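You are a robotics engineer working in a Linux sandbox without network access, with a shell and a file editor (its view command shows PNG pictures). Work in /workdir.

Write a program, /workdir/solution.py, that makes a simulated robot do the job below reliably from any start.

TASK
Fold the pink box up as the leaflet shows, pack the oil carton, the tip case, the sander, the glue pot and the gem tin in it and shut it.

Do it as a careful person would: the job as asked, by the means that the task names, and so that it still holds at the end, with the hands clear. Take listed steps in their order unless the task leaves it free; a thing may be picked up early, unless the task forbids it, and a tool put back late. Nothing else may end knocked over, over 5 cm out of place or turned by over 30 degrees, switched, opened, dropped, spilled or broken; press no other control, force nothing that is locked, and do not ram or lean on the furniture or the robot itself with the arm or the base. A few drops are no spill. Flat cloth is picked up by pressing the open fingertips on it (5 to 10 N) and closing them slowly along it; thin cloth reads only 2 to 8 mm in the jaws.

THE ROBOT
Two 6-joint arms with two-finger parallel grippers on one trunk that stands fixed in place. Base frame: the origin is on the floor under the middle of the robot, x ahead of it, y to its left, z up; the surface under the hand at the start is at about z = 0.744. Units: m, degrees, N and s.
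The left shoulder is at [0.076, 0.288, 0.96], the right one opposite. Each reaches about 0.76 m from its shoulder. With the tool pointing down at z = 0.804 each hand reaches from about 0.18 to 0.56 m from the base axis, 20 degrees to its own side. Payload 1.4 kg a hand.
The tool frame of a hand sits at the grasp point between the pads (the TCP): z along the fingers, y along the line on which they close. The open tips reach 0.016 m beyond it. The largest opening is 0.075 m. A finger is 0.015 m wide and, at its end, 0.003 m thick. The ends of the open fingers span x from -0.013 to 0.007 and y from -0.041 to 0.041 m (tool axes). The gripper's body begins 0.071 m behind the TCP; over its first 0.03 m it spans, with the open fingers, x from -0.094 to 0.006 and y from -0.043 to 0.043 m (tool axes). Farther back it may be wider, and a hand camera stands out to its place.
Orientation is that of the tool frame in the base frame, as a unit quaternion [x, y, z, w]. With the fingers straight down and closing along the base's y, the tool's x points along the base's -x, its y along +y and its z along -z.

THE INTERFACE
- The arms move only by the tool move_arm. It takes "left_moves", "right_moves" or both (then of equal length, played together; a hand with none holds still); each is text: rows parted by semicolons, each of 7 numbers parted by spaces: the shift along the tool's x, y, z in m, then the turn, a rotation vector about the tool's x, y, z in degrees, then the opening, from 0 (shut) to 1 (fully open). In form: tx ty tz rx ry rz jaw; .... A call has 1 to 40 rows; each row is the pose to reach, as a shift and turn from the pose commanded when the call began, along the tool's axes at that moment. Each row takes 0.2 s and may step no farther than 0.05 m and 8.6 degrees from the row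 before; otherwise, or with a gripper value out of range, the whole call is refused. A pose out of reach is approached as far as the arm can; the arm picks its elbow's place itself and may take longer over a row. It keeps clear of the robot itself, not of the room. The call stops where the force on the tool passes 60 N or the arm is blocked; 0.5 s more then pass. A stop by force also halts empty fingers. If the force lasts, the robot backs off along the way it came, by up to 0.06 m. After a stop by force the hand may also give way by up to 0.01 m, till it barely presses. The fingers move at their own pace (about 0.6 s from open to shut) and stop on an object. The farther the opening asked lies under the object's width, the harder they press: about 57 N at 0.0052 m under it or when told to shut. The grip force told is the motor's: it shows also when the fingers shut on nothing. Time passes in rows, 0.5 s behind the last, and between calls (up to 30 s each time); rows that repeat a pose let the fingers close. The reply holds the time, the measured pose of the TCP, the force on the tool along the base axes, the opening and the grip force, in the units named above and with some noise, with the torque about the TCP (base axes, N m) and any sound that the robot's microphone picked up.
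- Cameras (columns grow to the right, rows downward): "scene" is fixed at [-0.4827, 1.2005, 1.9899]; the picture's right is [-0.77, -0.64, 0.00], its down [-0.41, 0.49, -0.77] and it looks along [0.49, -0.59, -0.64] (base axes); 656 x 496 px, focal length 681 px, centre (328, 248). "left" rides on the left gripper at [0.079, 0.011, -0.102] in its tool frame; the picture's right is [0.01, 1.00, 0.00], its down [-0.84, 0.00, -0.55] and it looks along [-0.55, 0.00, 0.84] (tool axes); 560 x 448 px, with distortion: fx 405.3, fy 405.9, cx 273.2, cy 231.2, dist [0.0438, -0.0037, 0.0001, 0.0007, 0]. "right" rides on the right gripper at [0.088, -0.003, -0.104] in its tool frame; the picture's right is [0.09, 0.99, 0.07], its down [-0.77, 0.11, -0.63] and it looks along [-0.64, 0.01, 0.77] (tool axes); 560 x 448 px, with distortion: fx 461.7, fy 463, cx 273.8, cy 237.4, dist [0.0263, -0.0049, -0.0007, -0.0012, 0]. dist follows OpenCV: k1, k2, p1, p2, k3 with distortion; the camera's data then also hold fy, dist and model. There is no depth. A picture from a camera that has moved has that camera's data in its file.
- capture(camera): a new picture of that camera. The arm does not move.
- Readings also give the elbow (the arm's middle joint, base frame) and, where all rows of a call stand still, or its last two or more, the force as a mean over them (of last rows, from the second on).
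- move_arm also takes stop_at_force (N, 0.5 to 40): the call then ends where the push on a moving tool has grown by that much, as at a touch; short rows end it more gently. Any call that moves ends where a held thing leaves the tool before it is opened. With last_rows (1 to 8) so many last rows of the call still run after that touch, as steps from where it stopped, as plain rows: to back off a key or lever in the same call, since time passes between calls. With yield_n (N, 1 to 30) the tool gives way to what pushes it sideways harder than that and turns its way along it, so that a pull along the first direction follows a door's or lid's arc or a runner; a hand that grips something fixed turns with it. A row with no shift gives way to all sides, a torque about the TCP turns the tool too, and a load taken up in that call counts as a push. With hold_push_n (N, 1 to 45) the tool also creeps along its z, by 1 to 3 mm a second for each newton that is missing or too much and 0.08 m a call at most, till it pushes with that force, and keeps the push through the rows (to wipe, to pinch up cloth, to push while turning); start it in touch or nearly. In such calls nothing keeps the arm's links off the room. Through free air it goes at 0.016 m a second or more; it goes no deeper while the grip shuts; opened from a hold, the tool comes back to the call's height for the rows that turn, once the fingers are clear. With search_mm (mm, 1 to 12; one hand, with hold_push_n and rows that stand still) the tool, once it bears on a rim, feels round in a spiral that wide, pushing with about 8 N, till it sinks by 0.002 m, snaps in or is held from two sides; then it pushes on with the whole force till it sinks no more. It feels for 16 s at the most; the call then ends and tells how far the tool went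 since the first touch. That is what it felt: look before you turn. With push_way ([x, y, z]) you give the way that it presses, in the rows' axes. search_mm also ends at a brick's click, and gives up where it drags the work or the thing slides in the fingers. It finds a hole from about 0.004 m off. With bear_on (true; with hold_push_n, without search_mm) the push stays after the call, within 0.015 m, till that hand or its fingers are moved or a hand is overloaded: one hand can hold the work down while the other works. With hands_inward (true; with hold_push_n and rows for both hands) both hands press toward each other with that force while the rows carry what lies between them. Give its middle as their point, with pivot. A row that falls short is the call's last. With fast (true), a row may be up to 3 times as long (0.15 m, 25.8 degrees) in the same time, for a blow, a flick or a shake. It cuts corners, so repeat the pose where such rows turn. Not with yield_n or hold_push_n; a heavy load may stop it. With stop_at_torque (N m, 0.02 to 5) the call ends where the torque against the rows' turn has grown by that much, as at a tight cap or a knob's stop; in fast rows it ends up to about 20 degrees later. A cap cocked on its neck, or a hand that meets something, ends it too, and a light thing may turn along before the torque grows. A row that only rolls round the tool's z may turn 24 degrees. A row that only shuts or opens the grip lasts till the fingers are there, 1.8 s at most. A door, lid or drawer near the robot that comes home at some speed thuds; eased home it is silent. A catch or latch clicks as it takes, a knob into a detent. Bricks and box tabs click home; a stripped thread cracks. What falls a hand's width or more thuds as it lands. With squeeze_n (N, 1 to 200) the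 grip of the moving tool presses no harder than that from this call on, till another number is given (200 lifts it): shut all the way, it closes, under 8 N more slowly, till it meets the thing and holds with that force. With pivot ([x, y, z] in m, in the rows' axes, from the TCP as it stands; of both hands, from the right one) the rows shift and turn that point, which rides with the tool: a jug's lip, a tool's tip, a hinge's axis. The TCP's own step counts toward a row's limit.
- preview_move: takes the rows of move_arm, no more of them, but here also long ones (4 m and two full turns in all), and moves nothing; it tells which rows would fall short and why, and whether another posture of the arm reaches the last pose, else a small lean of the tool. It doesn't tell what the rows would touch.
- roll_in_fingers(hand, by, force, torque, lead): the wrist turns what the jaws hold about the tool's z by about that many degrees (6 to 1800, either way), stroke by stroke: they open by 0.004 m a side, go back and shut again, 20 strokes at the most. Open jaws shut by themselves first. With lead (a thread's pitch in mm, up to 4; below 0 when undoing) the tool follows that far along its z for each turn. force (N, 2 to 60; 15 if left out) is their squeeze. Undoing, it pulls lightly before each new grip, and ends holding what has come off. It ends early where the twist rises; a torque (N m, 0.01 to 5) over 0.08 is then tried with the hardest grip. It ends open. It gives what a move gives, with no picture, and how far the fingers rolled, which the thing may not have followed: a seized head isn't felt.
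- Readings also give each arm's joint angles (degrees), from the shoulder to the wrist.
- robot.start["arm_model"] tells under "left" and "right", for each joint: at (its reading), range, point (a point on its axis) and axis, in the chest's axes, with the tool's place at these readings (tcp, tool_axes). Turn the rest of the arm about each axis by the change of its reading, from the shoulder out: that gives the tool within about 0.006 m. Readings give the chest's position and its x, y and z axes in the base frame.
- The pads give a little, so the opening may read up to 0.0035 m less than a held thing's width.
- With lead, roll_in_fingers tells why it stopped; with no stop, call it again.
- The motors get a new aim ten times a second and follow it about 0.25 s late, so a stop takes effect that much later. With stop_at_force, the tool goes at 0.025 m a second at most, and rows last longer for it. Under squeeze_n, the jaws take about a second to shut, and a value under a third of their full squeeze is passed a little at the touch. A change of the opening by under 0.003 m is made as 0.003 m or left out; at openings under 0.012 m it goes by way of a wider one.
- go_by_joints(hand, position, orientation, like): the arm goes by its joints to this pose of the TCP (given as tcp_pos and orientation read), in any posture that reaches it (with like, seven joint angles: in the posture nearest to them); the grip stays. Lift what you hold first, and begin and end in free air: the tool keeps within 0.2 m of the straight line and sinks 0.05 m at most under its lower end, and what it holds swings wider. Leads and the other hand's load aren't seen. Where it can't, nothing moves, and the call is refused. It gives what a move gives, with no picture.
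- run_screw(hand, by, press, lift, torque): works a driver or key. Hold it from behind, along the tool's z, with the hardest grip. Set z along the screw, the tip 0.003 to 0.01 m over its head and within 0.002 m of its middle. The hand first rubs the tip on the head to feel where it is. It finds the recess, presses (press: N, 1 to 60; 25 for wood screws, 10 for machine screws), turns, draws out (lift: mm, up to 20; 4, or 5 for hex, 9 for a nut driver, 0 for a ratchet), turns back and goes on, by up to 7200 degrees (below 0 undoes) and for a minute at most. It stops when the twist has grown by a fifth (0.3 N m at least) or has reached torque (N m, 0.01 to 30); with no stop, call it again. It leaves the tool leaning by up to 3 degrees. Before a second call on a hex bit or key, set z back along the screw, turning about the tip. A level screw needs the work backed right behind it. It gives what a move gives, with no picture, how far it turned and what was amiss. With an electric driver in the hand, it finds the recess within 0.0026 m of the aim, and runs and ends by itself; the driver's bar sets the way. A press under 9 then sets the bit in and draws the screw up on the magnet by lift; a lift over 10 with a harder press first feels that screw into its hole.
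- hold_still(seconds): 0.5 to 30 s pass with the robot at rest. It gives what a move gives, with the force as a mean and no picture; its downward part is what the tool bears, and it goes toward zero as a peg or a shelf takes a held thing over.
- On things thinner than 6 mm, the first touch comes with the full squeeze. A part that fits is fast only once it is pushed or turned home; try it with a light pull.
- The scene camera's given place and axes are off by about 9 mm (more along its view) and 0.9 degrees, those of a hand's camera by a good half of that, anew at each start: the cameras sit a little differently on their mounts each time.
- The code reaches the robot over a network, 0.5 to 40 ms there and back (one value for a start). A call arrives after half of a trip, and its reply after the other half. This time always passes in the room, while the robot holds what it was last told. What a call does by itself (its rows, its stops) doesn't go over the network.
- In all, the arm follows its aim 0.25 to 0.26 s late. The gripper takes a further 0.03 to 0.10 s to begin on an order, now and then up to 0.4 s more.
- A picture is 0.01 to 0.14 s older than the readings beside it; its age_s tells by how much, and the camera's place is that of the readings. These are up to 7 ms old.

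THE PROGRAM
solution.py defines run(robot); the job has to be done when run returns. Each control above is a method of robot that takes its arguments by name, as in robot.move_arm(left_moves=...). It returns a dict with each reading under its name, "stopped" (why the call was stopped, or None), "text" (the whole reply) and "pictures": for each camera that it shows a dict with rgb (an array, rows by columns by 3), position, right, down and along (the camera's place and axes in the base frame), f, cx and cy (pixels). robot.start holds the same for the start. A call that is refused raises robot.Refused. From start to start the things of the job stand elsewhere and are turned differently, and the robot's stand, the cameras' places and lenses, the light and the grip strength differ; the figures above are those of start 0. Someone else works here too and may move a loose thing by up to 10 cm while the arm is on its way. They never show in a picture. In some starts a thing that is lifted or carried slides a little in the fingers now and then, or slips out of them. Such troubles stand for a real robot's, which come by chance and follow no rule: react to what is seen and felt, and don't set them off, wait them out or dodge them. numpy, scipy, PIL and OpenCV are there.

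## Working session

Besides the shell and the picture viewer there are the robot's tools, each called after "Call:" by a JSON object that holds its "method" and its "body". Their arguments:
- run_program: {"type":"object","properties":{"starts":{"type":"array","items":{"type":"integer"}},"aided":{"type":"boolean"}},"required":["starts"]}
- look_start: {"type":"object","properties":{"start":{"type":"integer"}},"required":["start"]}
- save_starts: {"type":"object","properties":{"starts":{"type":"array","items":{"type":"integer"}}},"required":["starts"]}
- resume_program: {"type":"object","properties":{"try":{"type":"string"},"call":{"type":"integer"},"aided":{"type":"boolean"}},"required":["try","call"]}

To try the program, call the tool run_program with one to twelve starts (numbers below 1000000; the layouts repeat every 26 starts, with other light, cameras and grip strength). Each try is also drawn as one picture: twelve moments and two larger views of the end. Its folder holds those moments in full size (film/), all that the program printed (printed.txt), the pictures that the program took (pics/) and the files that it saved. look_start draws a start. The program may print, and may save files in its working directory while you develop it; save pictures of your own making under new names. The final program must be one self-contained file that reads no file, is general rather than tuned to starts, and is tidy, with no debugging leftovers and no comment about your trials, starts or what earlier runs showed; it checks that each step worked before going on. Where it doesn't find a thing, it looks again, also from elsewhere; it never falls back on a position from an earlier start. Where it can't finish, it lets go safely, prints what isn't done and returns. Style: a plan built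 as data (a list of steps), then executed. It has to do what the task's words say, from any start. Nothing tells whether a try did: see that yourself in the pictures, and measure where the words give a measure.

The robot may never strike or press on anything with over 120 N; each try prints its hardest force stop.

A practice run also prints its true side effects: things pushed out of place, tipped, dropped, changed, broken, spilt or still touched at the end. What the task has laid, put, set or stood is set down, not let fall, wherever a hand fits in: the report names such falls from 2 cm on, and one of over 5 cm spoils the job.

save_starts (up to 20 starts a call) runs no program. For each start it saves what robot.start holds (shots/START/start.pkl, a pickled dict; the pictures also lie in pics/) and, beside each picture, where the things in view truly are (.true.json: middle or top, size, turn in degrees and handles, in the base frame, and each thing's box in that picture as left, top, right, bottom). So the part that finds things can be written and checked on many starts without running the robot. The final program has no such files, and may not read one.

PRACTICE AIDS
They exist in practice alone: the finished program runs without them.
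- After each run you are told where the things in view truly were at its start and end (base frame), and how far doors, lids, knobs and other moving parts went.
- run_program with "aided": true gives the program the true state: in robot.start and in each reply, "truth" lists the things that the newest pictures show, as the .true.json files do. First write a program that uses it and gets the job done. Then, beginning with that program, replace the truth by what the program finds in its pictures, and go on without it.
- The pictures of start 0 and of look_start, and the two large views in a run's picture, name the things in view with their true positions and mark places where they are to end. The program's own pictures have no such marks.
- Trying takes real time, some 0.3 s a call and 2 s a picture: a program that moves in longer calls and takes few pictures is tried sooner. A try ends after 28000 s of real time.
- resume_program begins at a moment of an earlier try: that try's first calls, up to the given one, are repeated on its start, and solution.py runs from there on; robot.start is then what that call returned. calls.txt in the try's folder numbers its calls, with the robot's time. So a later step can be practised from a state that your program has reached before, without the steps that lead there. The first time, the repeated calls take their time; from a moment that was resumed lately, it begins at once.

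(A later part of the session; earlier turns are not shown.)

```bash
cd /workdir; ls; ls dev src; wc -l src/*.py dev/x1.py dev/x2.py dev/L0.py; cat src/a_head.py src/b_arm.py src/c_rig.py
```

```text
__pycache__
dev
pics
runs
shots
solution.py
src
start0
tmp
dev:
L0.py
O.py
S.py
cam0.py
e1.py
e10.py
e11.py
e12.py
e13.py
e14.py
e15.py
e16.py
e17.py
e18.py
e19.py
e2.py
e20.py
e21.py
e22.py
e23.py
e24.py
e25.py
e26.py
e27.py
e28.py
e3.py
e4.py
e5.py
e6.py
e7.py
e8.py
e9.py
fit0.py
kin.py
lib0.py
mk.sh
mont.py
show.sh
tail.py
x0.py
x1.py
x2.py

src:
a_head.py
b_arm.py
c_rig.py
d_box.py
e_plan.py
   50 src/a_head.py
  104 src/b_arm.py
  146 src/c_rig.py
   90 src/d_box.py
  113 src/e_plan.py
   54 dev/x1.py
  276 dev/x2.py
  136 dev/L0.py
  969 total
"""Fold the pink mailer box as its leaflet shows, pack the five goods and shut the lid."""
from dataclasses import dataclass, field, replace

import cv2
import numpy as np
from scipy.ndimage import map_coordinates
from scipy.optimize import least_squares
from scipy.spatial.transform import Rotation

HANDS = ("left", "right")
OTHER = {"left": "right", "right": "left"}
SIGN = {"left": 1, "right": -1}
X, Y, Z = np.eye(3)
DOWN = np.diag([-1.0, 1.0, -1.0])
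TIP = np.array([-0.003, 0.0, 0.016])  # middle of the fingertips, tool axes
OPENING = 0.075


class Failed(Exception):
    """A step could not be brought to its end."""


def rot(axis, degrees):
    """Rotation matrix about a unit axis; an array of angles gives a stack of them."""
    a = np.radians(np.asarray(degrees, float))[..., None, None]
    k = np.cross(np.eye(3), axis)
    return np.eye(3) + np.sin(a) * k + (1 - np.cos(a)) * (k @ k)


def rotvec(matrix):
    return Rotation.from_matrix(matrix).as_rotvec()


def unrotvec(vector):
    return Rotation.from_rotvec(vector).as_matrix()


def wrap(degrees, period=360):
    return (degrees + period / 2) % period - period / 2


def heading(vector):
    return np.degrees(np.arctan2(vector[1], vector[0]))


def attitude(azimuth, tilt, roll=0):
    """Tool axes with the fingers tilted from straight down toward an azimuth, then rolled."""
    return rot(Z, azimuth) @ rot(Y, -np.asarray(tilt)) @ rot(Z, roll) @ DOWN


class Arm:
    """Kinematics and joint springs of one arm."""

    JOINTS = [0, 1, 3, 4, 5, 6]
    SQUARE = np.array([0.0, 0.0, 90.0, 0.0, 90.0, 0.0])  # upper arm upright, the rest level
    STIFFNESS = np.array([80.0, 80.0, 80.0, 10.0, 10.0, 10.0])  # N m / rad

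    # Balls (mm) that fill a finger (tool x, z, radius), the gripper (tool x, y, z, radius)
    # and the arm (link, ahead of and above the wrist in the square posture, radius).
    FINGER = np.array([(2, 13, 3), (-7, 13, 3), (2, 0, 4), (-16, 0, 4), (0, -14, 6), (-26, -14, 6),
                       (-2, -29, 8), (-20, -29, 8), (-38, -29, 8), (-5, -44, 11), (-30, -44, 11),
                       (-58, -46, 11), (-82, -56, 11)]) / 1000
    GRIPPER = np.array([(x, y, -66, 18) for x in (-8, -42, -76) for y in (-28, 28)]
                       + [(-44, 0, z, 31) for z in (-95, -130, -165)]
                       + [(20, 0, -110, 10), (50, 0, -110, 10), (90, 0, -113, 22)]) / 1000
    LINKS = [(3, 74, 55, 38), (3, 30, 40, 28), (2, 0, 0, 40), (2, -60, 0, 32), (2, -110, 0, 32),
             (2, -160, 0, 32), (2, -210, -10, 40), (2, -245, -60, 60)]
    RADII = np.r_[FINGER[:, 2], FINGER[:, 2], GRIPPER[:, 3], np.array(LINKS)[:, 3] / 1000]
    FINGERS = 2 * len(FINGER)

    def __init__(self, start, hand):
        model = start["arm_model"][hand]
        chest, origin = np.array(start["chest axes"]), np.array(start["chest position"])
        self.zero = np.array(model["at"])[self.JOINTS]
        self.limits = np.array(model["range"])[self.JOINTS]
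        self.points = np.array(model["point"])[self.JOINTS] @ chest + origin
        axes = np.array(model["axis"])[self.JOINTS] @ chest
        self.axes = axes / np.linalg.norm(axes, axis=1)[:, None]
        self.tcp = np.array(model["tcp"]) @ chest + origin
        self.tool = unrotvec(rotvec((np.array(model["tool_axes"]) @ chest).T))
        links, shifts = self.links(self.SQUARE)
        self.tcp, self.tool = self.forward(self.SQUARE)
        self.points = np.einsum("kij,kj->ki", links, self.points) + shifts
        self.axes = np.round(np.einsum("kij,kj->ki", links, self.axes))
        self.zero = self.SQUARE

    def links(self, q):
        """Turn and shift of each link from where it is in the square posture."""
        turn, shift, turns, shifts = np.eye(3), np.zeros(3), [], []
        for k, (point, axis) in enumerate(zip(self.points, self.axes)):
            after = turn @ rot(axis, q[..., k] - self.zero[k])
            turn, shift = after, shift + (turn - after) @ point
            turns.append(turn)
            shifts.append(shift)
        return np.stack(turns, -3), np.stack(shifts, -2)

    def forward(self, q):
        turns, shifts = self.links(q)
        return turns[..., 5, :, :] @ self.tcp + shifts[..., 5, :], turns[..., 5, :, :] @ self.tool

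    def inverse(self, tcp, axes):
        """Joint angles for a pose, and the room (degrees) left to the joints' ends."""
        base, shoulder, elbow, wrist, knuckle, flange = self.points
        centre = np.array([knuckle[0], flange[1], flange[2]])
        hand = axes @ self.tool.T
        w = tcp + hand @ (centre - self.tcp) - base
        yaw = np.degrees(np.arctan2(w[..., 1], w[..., 0]))
        hand = rot(Z, -yaw) @ hand
        pitch = np.arctan2(-hand[..., 2, 0], hand[..., 0, 0])
        swing = np.degrees(np.arcsin(np.clip(hand[..., 1, 0], -1, 1)))
        rest = rot(Z, -swing) @ rot(Y, -np.degrees(pitch)) @ hand
        roll = np.degrees(np.arctan2(rest[..., 2, 1], rest[..., 1, 1]))
        fore, last = elbow - wrist, centre[0] - wrist[0]
        a, b = elbow[2] - shoulder[2], np.hypot(fore[0], fore[2])
        out = np.hypot(w[..., 0], w[..., 1]) - last * np.cos(pitch) - (shoulder - base)[0]
        up = w[..., 2] + last * np.sin(pitch) - (shoulder - base)[2]
        cosine = (out ** 2 + up ** 2 - a * a - b * b) / (2 * a * b)
        bend = np.arccos(np.clip(cosine, -1, 1))
        q1 = np.degrees(np.arctan2(out, up) - np.arctan2(b * np.sin(bend), a + b * np.cos(bend)))
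        q2 = np.degrees(bend + np.arctan2(-fore[2], -fore[0]))
        q = np.stack([yaw * self.axes[0, 2], q1, q2, np.degrees(pitch) - q1 - q2 + 90,
                      90 + swing * self.axes[4, 2], roll * self.axes[5, 0]], -1)
        room = np.minimum(q - self.limits[:, 0], self.limits[:, 1] - q).min(-1)
        return q, np.minimum(room, np.degrees(bend) - 15 - 100 * np.maximum(cosine - 1, 0))

    def jacobian(self, q, point):
        """How a point of the hand moves with each joint (m / rad), one row for each joint."""
        turns, shifts = self.links(q)
        axes = np.einsum("...kij,kj->...ki", turns, self.axes)
        points = np.einsum("...kij,kj->...ki", turns, self.points) + shifts
        return np.cross(axes, point[..., None, :] - points)

    def strain(self, q, point, force):
        """How far (degrees) the joints' aims must lead for the point to push with this force."""
        torque = np.einsum("...ki,...i->...k", self.jacobian(q, point), force)
        return np.degrees(torque / self.STIFFNESS)



    def led(self, aim):
        """Joint angles to command for an aim."""
        q = self.inverse(*aim.pose)[0]
        return np.clip(q + self.strain(q, aim.at, aim.force), self.limits[:, 0] + 0.5, self.limits[:, 1] - 0.5)

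    def balls(self, q, jaw):
        """Middles of the balls that fill fingers, gripper and forearm."""
        turns, shifts = self.links(q)
        x, z, radius = self.FINGER.T
        hand = np.vstack([np.c_[x, side * (jaw * OPENING / 2 + radius - 0.001), z] for side in (1, -1)]
                         + [self.GRIPPER[:, :3]]) @ self.tool.T + self.tcp
        parts = [(5, hand)] + [(k, self.points[3] + np.array([[ahead, 0, above]]) / 1000)
                               for k, ahead, above, _ in self.LINKS]
        return np.concatenate([points @ np.swapaxes(turns[..., k, :, :], -1, -2) + shifts[..., k, None, :]
                               for k, points in parts], -2)
@dataclass
class Aim:
    """Where a point of the tool is to be, and the force with which it is to push there.

    While a move is being chosen, places and axes are stacks: one entry for each candidate."""

    at: np.ndarray
    axes: np.ndarray
    jaw: float = 0.0
    force: np.ndarray = field(default_factory=lambda: np.zeros(3))
    point: np.ndarray = field(default_factory=TIP.copy)

    def about(self, point):
        return replace(self, at=self.at + self.axes @ (point - self.point), point=point)

    def shifted(self, by):
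        return replace(self, at=self.at + by, force=np.zeros(3))

    def pick(self, index):
        return replace(self, at=self.at[index] if self.at.ndim > 1 else self.at, axes=self.axes[index])

    @property
    def pose(self):
        return self.at - self.axes @ self.point, self.axes


class Rig:
    """Both arms, commanded by aims in the base frame."""

    FRICTION = np.array([0.1, 0.5, 0.25, 0.3, 0.2, 0.3])  # degrees by which a joint trails

    def __init__(self, robot):
        self.robot, self.reply = robot, robot.start
        self.arm = {h: Arm(robot.start, h) for h in HANDS}
        self.offset = {h: np.zeros(6) for h in HANDS}  # true joint angles less their readings
        self.sent = {h: self.reading(h) for h in HANDS}
        self.lead = {h: np.zeros(6) for h in HANDS}
        self.aim = {h: Aim(self.where(h), self.axes(h), 1.0) for h in HANDS}
        self.heard = ""

    def reading(self, hand):
        return (np.array(self.reply[hand + "_tcp_pos"]),
                Rotation.from_quat(self.reply[hand + "_orientation"]).as_matrix())

    def joints(self, hand):
        return self.arm[hand].inverse(*self.reading(hand))[0]

    def axes(self, hand):
        return self.arm[hand].forward(self.joints(hand) + self.offset[hand])[1]

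    def where(self, hand, point=TIP):
        tcp, axes = self.arm[hand].forward(self.joints(hand) + self.offset[hand])
        return tcp + axes @ point

    def gap(self, hand):
        return self.reply[hand + "_gripper_width"]

    def course(self, hand, first, last, rows):
        """Poses to command on the straight way between two aims."""
        arm, first = self.arm[hand], first.about(last.point)
        s = np.linspace(0, 1, rows + 1)[:, None]
        at = first.at + s * (last.at - first.at)
        axes = first.axes @ unrotvec(s * rotvec(first.axes.T @ last.axes))
        q = arm.inverse(at - axes @ last.point, axes)[0]
        return self.command(hand, q, arm.strain(q, at, first.force + s * (last.force - first.force)),
                            first.jaw + s[:, 0] * (last.jaw - first.jaw))

    def command(self, hand, q, strain, jaws):
        """Poses to command so that the joints, soft and with friction, pass through these angles."""
        arm, steps, q = self.arm[hand], np.diff(q, axis=0), (q + strain)[1:]
        for k, step in enumerate(steps):
            self.lead[hand] = np.clip(self.lead[hand] + 2 * step, -self.FRICTION, self.FRICTION)
            q[k] += self.lead[hand] - self.offset[hand]
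        q = np.clip(q, arm.limits[:, 0] + 0.5, arm.limits[:, 1] - 0.5)
        return list(zip(*arm.forward(q), jaws[1:]))

    def travel(self, route, aims):
        """Take the arms through rows of joint angles (left, then right) to these aims."""
        poses = {h: self.command(h, route[:, HANDS.index(h)], 0, [a.jaw] * len(route)) for h, a in aims.items()}
        self.aim.update(aims)
        return self.send(poses)

    def move(self, aims, speed=0.2, rows=1, **options):
        """Take each hand through its aim or list of aims; false if a row fell short."""
        ways = {h: a if isinstance(a, list) else [a] for h, a in aims.items()}
        poses = {h: [] for h in ways}
        for k in range(max(map(len, ways.values()))):
            ends = {h: way[min(k, len(way) - 1)] for h, way in ways.items()}
            need = [rows]
            for h, end in ends.items():
                now = self.aim[h].about(end.point)
                need += [np.linalg.norm(end.at - now.at) / (0.2 * speed),
                         np.degrees(np.linalg.norm(rotvec(now.axes.T @ end.axes))) / 7.5,
                         np.linalg.norm(end.force - now.force) / 5]
            for h, end in ends.items():
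                poses[h] += self.course(h, self.aim[h], end, int(np.ceil(max(need))))
                self.aim[h] = end
        return self.send(poses, **options)

    def spell(self, hand, poses):
        """Rows of text for poses; the rotation vectors run on smoothly beyond half a turn."""
        (origin, axes), last, rows = self.sent[hand], np.zeros(3), []
        for place, turned, jaw in poses:
            turn = np.degrees(rotvec(axes.T @ turned))
            last = min(turn, turn - 360 * turn / max(np.linalg.norm(turn), 1e-9), key=lambda t: np.linalg.norm(t - last))
            rows.append(" ".join(f"{v:.5f}" for v in (*(place - origin) @ axes, *last, jaw)))
        return "; ".join(rows)

    def allows(self, route, ways):
        """Whether the robot's own check lets the arms take this route and then these ways."""
        moves = {}
        for h, way in ways.items():
            q = [*route[np.linspace(0, len(route) - 1, 7).astype(int)[1:], HANDS.index(h)],
                 *(self.arm[h].led(aim) for aim in way[:34])]
            moves[h + "_moves"] = self.spell(h, [(*self.arm[h].forward(row), way[0].jaw) for row in q])
        try:
            return "fall short" not in self.robot.preview_move(**moves)["text"]
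        except self.robot.Refused:
            return False

    def send(self, poses, **options):
        """Play commanded poses, split so that no row and no call is too long."""
        rows, before = [], {h: self.sent[h] for h in poses}
        for row in zip(*poses.values()):
            row = dict(zip(poses, row))
            steps = {h: (p - before[h][0], rotvec(before[h][1].T @ r)) for h, (p, r, _) in row.items()}
            parts = 1 + int(max(max(np.linalg.norm(d) / 0.049, np.degrees(np.linalg.norm(t)) / 8.4)
                                for d, t in steps.values()))
            for s in np.arange(1, parts + 1) / parts:
                rows.append({h: (before[h][0] + s * d, before[h][1] @ unrotvec(s * t), row[h][2])
                             for h, (d, t) in steps.items()})
            before = row
        for k in range(0, len(rows), 40):
            moves = {h + "_moves": self.spell(h, [row[h] for row in rows[k:k + 40]]) for h in poses}
            self.sent.update({h: pose[:2] for h, pose in rows[k:k + 40][-1].items()})
            self.reply = self.robot.move_arm(**moves, **options)
            self.heard += self.reply["text"]
            lost = [h for h in HANDS if self.reply["stopped"] or h + " hand out of reach" in self.reply["text"]]
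            for h in lost:
                self.sent[h] = self.reading(h)
                self.aim[h] = Aim(self.where(h), self.axes(h), self.aim[h].jaw)
            if lost:
                return False
        return True
```

```bash
cd /workdir; cat src/d_box.py src/e_plan.py dev/x1.py
```

```text
def mirrored(outline):
    return [(u, -v) for u, v in outline[::-1]]


def make_panels():
    """The blank's panels: parent, a point of the crease, the way out from it, and the outline.

    Flat coordinates: u toward the lid, v to the left, from the middle of the floor."""
    across = {
        "floor": (None, 0, 1, [(76.7, 96.5), (-76.5, 96.5)]),
        "front wall": ("floor", -76.5, -1, [(-76.5, 96.5), (-124.5, 96.5)]),
        "wall top": ("front wall", -124.5, -1, [(-124.5, 94.5), (-131.2, 94.5)]),
        "inner wall": ("wall top", -131.2, -1, [(-131.2, 93), (-179, 93), (-179, 70), (-182, 68),
                                                (-182, 39), (-179, 37)]),
        "back wall": ("floor", 76.7, 1, [(125, 96.5), (76.7, 96.5)]),
        "lid": ("back wall", 125, 1, [(268, 92), (125, 92)]),
        "flap": ("lid", 268, 1, [(306, 74), (268, 84)]),
    }
    panels = {name: (parent, u * X, way * X, half + mirrored(half))
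              for name, (parent, u, way, half) in across.items()}
    paired = {
        "side": ("floor", 96.5 * Y, Y, [(73.3, 96.5), (73.3, 145), (-73.3, 145), (-73.3, 96.5)]),
        "front ear": ("side", -73.3 * X, -X, [(-73.3, 98.5), (-73.3, 143), (-116, 143), (-131, 134), (-131, 98.5)]),
        "back ear": ("side", 73.3 * X, X, [(127.5, 98.5), (127.5, 134), (113, 143), (73.3, 143), (73.3, 98.5)]),
        "wing": ("lid", 92 * Y, Y, [(264, 92), (252, 129), (170, 129), (150, 119), (135, 107), (128, 92)]),
    }
    for hand, sign in SIGN.items():
        flip = np.array([1, sign, 1])
        for name, (parent, crease, way, outline) in paired.items():
            panels[f"{hand} {name}"] = (f"{hand} {parent}" if parent in paired else parent, crease * flip,
                                        way * flip, outline if sign > 0 else mirrored(outline))
    return {name: Panel(parent, crease / 1000, way, np.pad(outline, ((0, 0), (0, 1))) / 1000)
            for name, (parent, crease, way, outline) in panels.items()}


@dataclass
class Panel:
    parent: str
    crease: np.ndarray
    way: np.ndarray
    outline: np.ndarray


PANELS = make_panels()
CARD = 0.003


@dataclass
class Block:
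    """A cuboid, given by a frame and two opposite corners in it."""

    turn: np.ndarray
    shift: np.ndarray
    low: np.ndarray
    high: np.ndarray

    def distance(self, points):
        local = (points - self.shift) @ self.turn
        return np.linalg.norm(local - np.clip(local, self.low, self.high), axis=-1)


@dataclass
class Box:
    """Where the box lies (middle of its floor, heading of the lid) and how far each crease is folded."""

    origin: np.ndarray
    turn: float
    angles: dict = field(default_factory=lambda: dict.fromkeys(PANELS, 0.0))

    def folded(self, angles):
        return replace(self, angles={**self.angles, **angles})

    def frame(self, name):
        """Turn and shift that take a panel's flat coordinates to the base frame."""
        panel = PANELS[name]
        if panel.parent is None:
            return rot(Z, self.turn), self.origin
        turn, shift = self.frame(panel.parent)
        after = turn @ rot(np.cross(panel.way, Z), self.angles[name])
        return after, shift + (turn - after) @ panel.crease

    def place(self, name, flat):
        turn, shift = self.frame(name)
        return np.asarray(flat) @ turn.T + shift

    def slab(self, name):
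        outline = PANELS[name].outline
        return Block(*self.frame(name), outline.min(0) - CARD / 2 * Z, outline.max(0) + CARD / 2 * Z)


@dataclass
class Stroke:
    """Candidates for one hand's way: its aims, what each candidate costs, and the panels it may touch."""

    hand: str
    aims: list
    cost: np.ndarray
    touches: tuple = ()


def shortfall(room, wanted):
    """Penalty that is 0 with the wanted room, 1 with none, and grows fast beyond."""
    lack = np.maximum(1 - room / wanted, 0)
    return lack ** 2 + 4 * np.maximum(lack - 0.8, 0)


class Planner:
    """Chooses poses and routes that keep the arms clear of each other, the box and the room."""

    BODY = [Block(np.eye(3), np.zeros(3), np.array(low), np.array(high)) for low, high in (
        ((-0.13, -0.4, 0.86), (0.14, 0.4, 0.93)), ((-0.08, -0.08, 0), (0.08, 0.08, 1.8)),
        ((0, 0.25, 0.92), (0.17, 0.35, 1.05)), ((0, -0.35, 0.92), (0.17, -0.25, 1.05)))]
    WANTED = np.where(np.arange(len(Arm.RADII)) < Arm.FINGERS, 0.008, 0.02)

    def __init__(self, rig):
        self.rig, self.obstacles, self.table = rig, {}, 0.739
        self.random = np.random.default_rng(0)

    def clearance(self, balls, box, touches=()):
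        """Free room around each ball."""
        room = balls[..., 2] - self.table
        for name in touches:
            room = np.minimum(room, (box.slab(name) if name in PANELS else self.obstacles[name]).distance(balls))
        if touches:
            room[..., Arm.RADII < 0.009] = 1
        for block in (*self.BODY, *(b for n, b in self.obstacles.items() if n not in touches),
                      *(box.slab(name) for name in PANELS if name not in touches)):
            room = np.minimum(room, block.distance(balls))
        return room - Arm.RADII

    @staticmethod
    def gap(first, second):
        """Least room between two arms' balls."""
        big = (Arm.RADII > 0.007) | (Arm.RADII < 0.0035)
        a, b, radii = first[..., big, :], second[..., big, :], Arm.RADII[big]
        squares = (a * a).sum(-1)[..., None] + (b * b).sum(-1)[..., None, :] - 2 * a @ np.swapaxes(b, -1, -2)
        return (np.sqrt(np.abs(squares)) - radii[:, None] - radii).min((-1, -2))

    def rate(self, stroke, boxes, keep):
        """The best candidates of a stroke: index, cost, and the balls as they stand and as commanded."""
        arm = self.rig.arm[stroke.hand]
        q, room = map(np.array, zip(*(arm.inverse(*aim.pose) for aim in stroke.aims)))
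        cost = stroke.cost + shortfall(room.min(0), 10)
        best = np.argsort(cost + 0.3 * self.random.random(len(cost)))[:1200]
        cost, worst, balls = cost[best], 0, []
        for joints, aim, box in zip(q[:, best], (aim.pick(best) for aim in stroke.aims), boxes):
            led = joints + arm.strain(joints, aim.at, aim.force)
            balls.append([arm.balls(joints, aim.jaw), arm.balls(led, aim.jaw)])
            ends = np.minimum(led - arm.limits[:, 0], arm.limits[:, 1] - led).min(-1)
            body = np.min([block.distance(balls[-1][1]) - Arm.RADII for block in self.BODY], (0, 2))
            near = shortfall(self.clearance(balls[-1][0], box, stroke.touches), self.WANTED).max(-1)
            worst = np.maximum(worst, near + shortfall(ends, 4) + shortfall(body, 0.03))
        order = np.argsort(cost + worst)[:keep]
        return best[order], (cost + worst)[order], np.moveaxis(np.array(balls, np.float32), 2, 0)[order]

    def ranking(self, boxes, strokes):
        """Costs and ways of the best candidates of one stroke, or of the best pairs for two hands."""
        index, cost, balls = self.rate(strokes[0], boxes, 12)
        ranks = [(c, [i]) for c, i in zip(cost, index)]
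        if len(strokes) > 1:
            others, extra, beside = self.rate(strokes[1], boxes, 150)
            total = np.array([c + extra + shortfall(self.gap(b, beside).min(1), np.array([0.035, 0.025])).max(-1)
                              for c, b in zip(cost, balls)])
            ranks = []
            for _ in range(min(total.shape)):
                i, k = np.unravel_index(total.argmin(), total.shape)
                ranks.append((total[i, k], [index[i], others[k]]))
                total[i] = total[:, k] = np.inf
        return [(c, {s.hand: [aim.pick(i) for aim in s.aims] for s, i in zip(strokes, picks)}) for c, picks in ranks]

    def route(self, aims, box):
        """Rows of joint angles that take the hands to these aims through free air."""
        rig = self.rig
        ends = np.array([[rig.arm[h].inverse(*a.get(h, rig.aim[h]).pose)[0] for h in HANDS] for a in ({}, aims)])
        moving = np.array([[h in aims] for h in HANDS])

        def curve(bulges, count):
            s = np.linspace(0, 1, count)[:, None, None]
            bulge = (1 - s) * bulges[:, :1] + s * bulges[:, 1:]
            return ends[0] + s * (ends[1] - ends[0]) + 4 * s * (1 - s) * bulge

        def price(bulges):
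            q = curve(bulges, 26)
            balls = [rig.arm[h].balls(q[:, :, k], max(rig.aim[h].jaw, aims.get(h, rig.aim[h]).jaw))
                     for k, h in enumerate(HANDS)]
            bad = shortfall(self.gap(*balls), 0.04)
            for k, h in enumerate(HANDS):
                if h in aims:
                    low, high = rig.arm[h].limits.T
                    bad += shortfall(np.minimum(q[:, :, k] - low, high - q[:, :, k]).min(-1), 5)
                    bad += shortfall(self.clearance(balls[k], box).min(-1), 0.025)
            return np.maximum(bad - bad[:, [0, -1]].max(1, keepdims=True), 0).sum(1)

        best, spread = np.zeros((1, 2, 2, 6)), 16
        for _ in range(6 if price(best)[0] > 0.02 else 0):
            tries = best + spread * moving * self.random.normal(size=(60, 2, 2, 6)) * np.linspace(0, 1, 60)[:, None, None, None]
            best, spread = tries[[np.argmin(price(tries) + (tries ** 2).sum((1, 2, 3)) / 2e4)]], spread * 0.8
        fine = curve(best, 200)[0]
        way = np.r_[0, np.cumsum((np.abs(np.diff(fine, axis=0)) / [6, 7, 7, 8, 8, 8]).max((1, 2)))]
        eased = (1 - np.cos(np.linspace(0, np.pi, int(way[-1] * 1.2) + 4))) / 2
        return fine[np.minimum(np.searchsorted(way, eased * way[-1]), 199)], price(best)[0]
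import builtins, pickle, json, time
np.set_printoptions(precision=4, suppress=True, linewidth=200)
_f=open('log.txt','w')
def print(*a): builtins.print(*a,file=_f,flush=True)
def S(a,k=1,d=0): return ','.join(('%.'+str(d)+'f')%(x*k) for x in np.ravel(a))
SH={'pink box left side':'LS','pink box right side':'RS','pink box left front ear':'LFE','pink box right front ear':'RFE','pink box left back ear':'LBE','pink box right back ear':'RBE','pink box front wall':'FW','pink box wall top':'WT','pink box inner wall':'IW','pink box back wall':'BW','pink box lid':'LID','pink box left lid wing':'LW','pink box right lid wing':'RW','pink box lid flap':'FL'}
HIDE=[]
class Spy:
    def __init__(s,robot): s.r=robot; s.start=robot.start; s.Refused=robot.Refused; s.LOG=[]; s.last=robot.start; s.T={}; s.see(robot.start)
    def see(s,r):
        s.fresh={SH.get(t['name'],t['name']) for t in r.get('truth',[])}
        s.T.update({SH.get(t['name'],t['name']):t for t in r.get('truth',[])})
    def __getattr__(s,n):
        def f(**kw):
            r=getattr(s.r,n)(**kw)
            if 'truth' in r: s.see(r)
            if n=='capture': s.LOG.append(dict(h=kw['camera'],pic=r['pictures'][kw['camera']],truth=r.get('truth'),read={k:v for k,v in s.last.items() if k not in('pictures','truth')}))
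            elif n!='preview_move':
                s.last=r
                ex=[l for l in r['text'].split('\n') if l.split(':')[0] not in s.keys and 'joints allow' not in l and 'stops so far' not in l and 'mean force' not in l]
                if ex: print('  !!',*ex)
            elif 'fall short' in r['text']: print('  preview:',r['text'][:330].replace('\n',' | '))
            return r
        return f
    keys=['t','chest position','chest axes']+[h+'_'+k for h in HANDS for k in 'tcp_pos,orientation,contact_force,ft_torque,gripper_width,grip_force,joint angles,elbow'.split(',')]
    def angles(s): return ' '.join('%s=%.0f'%(v,s.T[v]['now']) for v in SH.values() if v in s.fresh and v not in HIDE and abs(s.T[v]['now'])>1.5)
class XR(Rig):
    def __init__(s,robot):
        if 'arm_model' not in robot.start: robot.start['arm_model']=ARM
        Rig.__init__(s,Spy(robot)); s.frame()
    def frame(s):
        t=s.robot.T['pink box']; s.o=np.array(t['centre'])-[0,0,0.0015]; s.B=rot(Z,t['yaw']+90)
    def A(s,uvw,az,tilt,roll=0,j=0,F=(0,0,0),side=0):
        return Aim(s.o+s.B@np.array(uvw)/1000,s.B@attitude(az,tilt,roll),j,s.B@np.array(F,float),TIP+Y*side*j*0.0375)
    def tip(s,h): return (s.where(h,s.aim[h].point)-s.o)@s.B*1000
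    def go(s,speed=0.2,rows=1,**kw):
        old=dict(s.aim); aims={h:kw.pop(h) for h in HANDS if h in kw}
        for h,a in aims.items():
            for e in (a if isinstance(a,list) else [a]):
                q,room=s.arm[h].inverse(e.at-e.axes@e.point,e.axes)
                if room<0: print('UNREACH',h,S(q),S(room))
        while not s.move(aims,speed,rows,**kw):
            if 'left the tool' not in str(s.reply['stopped']): raise Failed('move')
            aims={**old,**{h:a[-1] if isinstance(a,list) else a for h,a in aims.items()}}
    def ang(s,k): return s.robot.T[k]['now']
    def rep(s,tag,hands=HANDS):
        out=tag; t=s.robot.T['pink box']
        for h in hands: out+=' %s %s F%s'%(h[0],S(s.tip(h)),S(-np.array(s.reply[h+'_contact_force'])@s.B))
        print(out,'box',S((t['centre']-s.o)@s.B,1000),'y%d t%d |'%(t['yaw']+90,t['tilt']),s.robot.angles())
    def snap(s,*hs):
        for h in hs: s.robot.capture(camera=h)
    def wait(s,t): s.reply=s.robot.hold_still(seconds=t)
    def save(s): pickle.dump(s.robot.LOG,open('log.pkl','wb'))
ARM= {'left': {'at': [48.25, 25.23, 0.0, 75.15, 79.17, 90.22, 47.99], 'range': [[-148.0, 173.0], [-88.0, 118.0], [0.0, 0.0], [2.0, 175.0], [-88.0, 88.0], [2.0, 178.0], [-118.0, 118.0]], 'point': [[0.06, 0.3, -0.0409], [0.0733, 0.2851, 0.0], [0.0733, 0.2851, 0.0], [0.1482, 0.2011, 0.2388], [0.3159, 0.0132, 0.2537], [0.3426, -0.0167, 0.18], [0.3166, 0.0127, 0.1444]], 'axis': [[0.0, 0.0, -1.0], [0.7461, 0.6658, 0.0], [0.0, 0.0, 0.0], [0.7461, 0.6658, 0.0], [0.7461, 0.6658, 0.0], [0.6658, -0.7461, 0.0078], [-0.0081, 0.0033, 1.0]], 'slides': [False, False, False, False, False, False, False], 'tcp': [0.2736, 0.0125, 0.0131], 'tool_axes': [[-1.0, 0.0046, -0.0081], [0.0046, 1.0, -0.0032], [0.0081, -0.0033, -1.0]]}, 'right': {'at': [3.19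, -2.77, 0.0, 113.81, 68.79, 89.73, 3.3], 'range': [[-148.0, 173.0], [-88.0, 118.0], [0.0, 0.0], [2.0, 175.0], [-88.0, 88.0], [2.0, 178.0], [-118.0, 118.0]], 'point': [[0.06, -0.3, -0.0409], [0.08, -0.2989, 0.0], [0.08, -0.2989, 0.0], [0.0672, -0.2996, 0.2637], [0.3171, -0.2856, 0.2317], [0.3567, -0.2835, 0.1579], [0.3174, -0.2855, 0.1224]], 'axis': [[0.0, 0.0, 1.0], [-0.0557, 0.9985, 0.0], [0.0, 0.0, 0.0], [-0.0557, 0.9985, 0.0], [-0.0557, 0.9985, 0.0], [-0.9984, -0.0557, -0.003], [0.0027, 0.0048, -1.0]], 'slides': [False, False, False, False, False, False, False], 'tcp': [0.2737, -0.2848, -0.0087], 'tool_axes': [[-1.0, 0.0019, -0.0027], [0.0019, 1.0, 0.0048], [0.0027, 0.0048, -1.0]]}}
```

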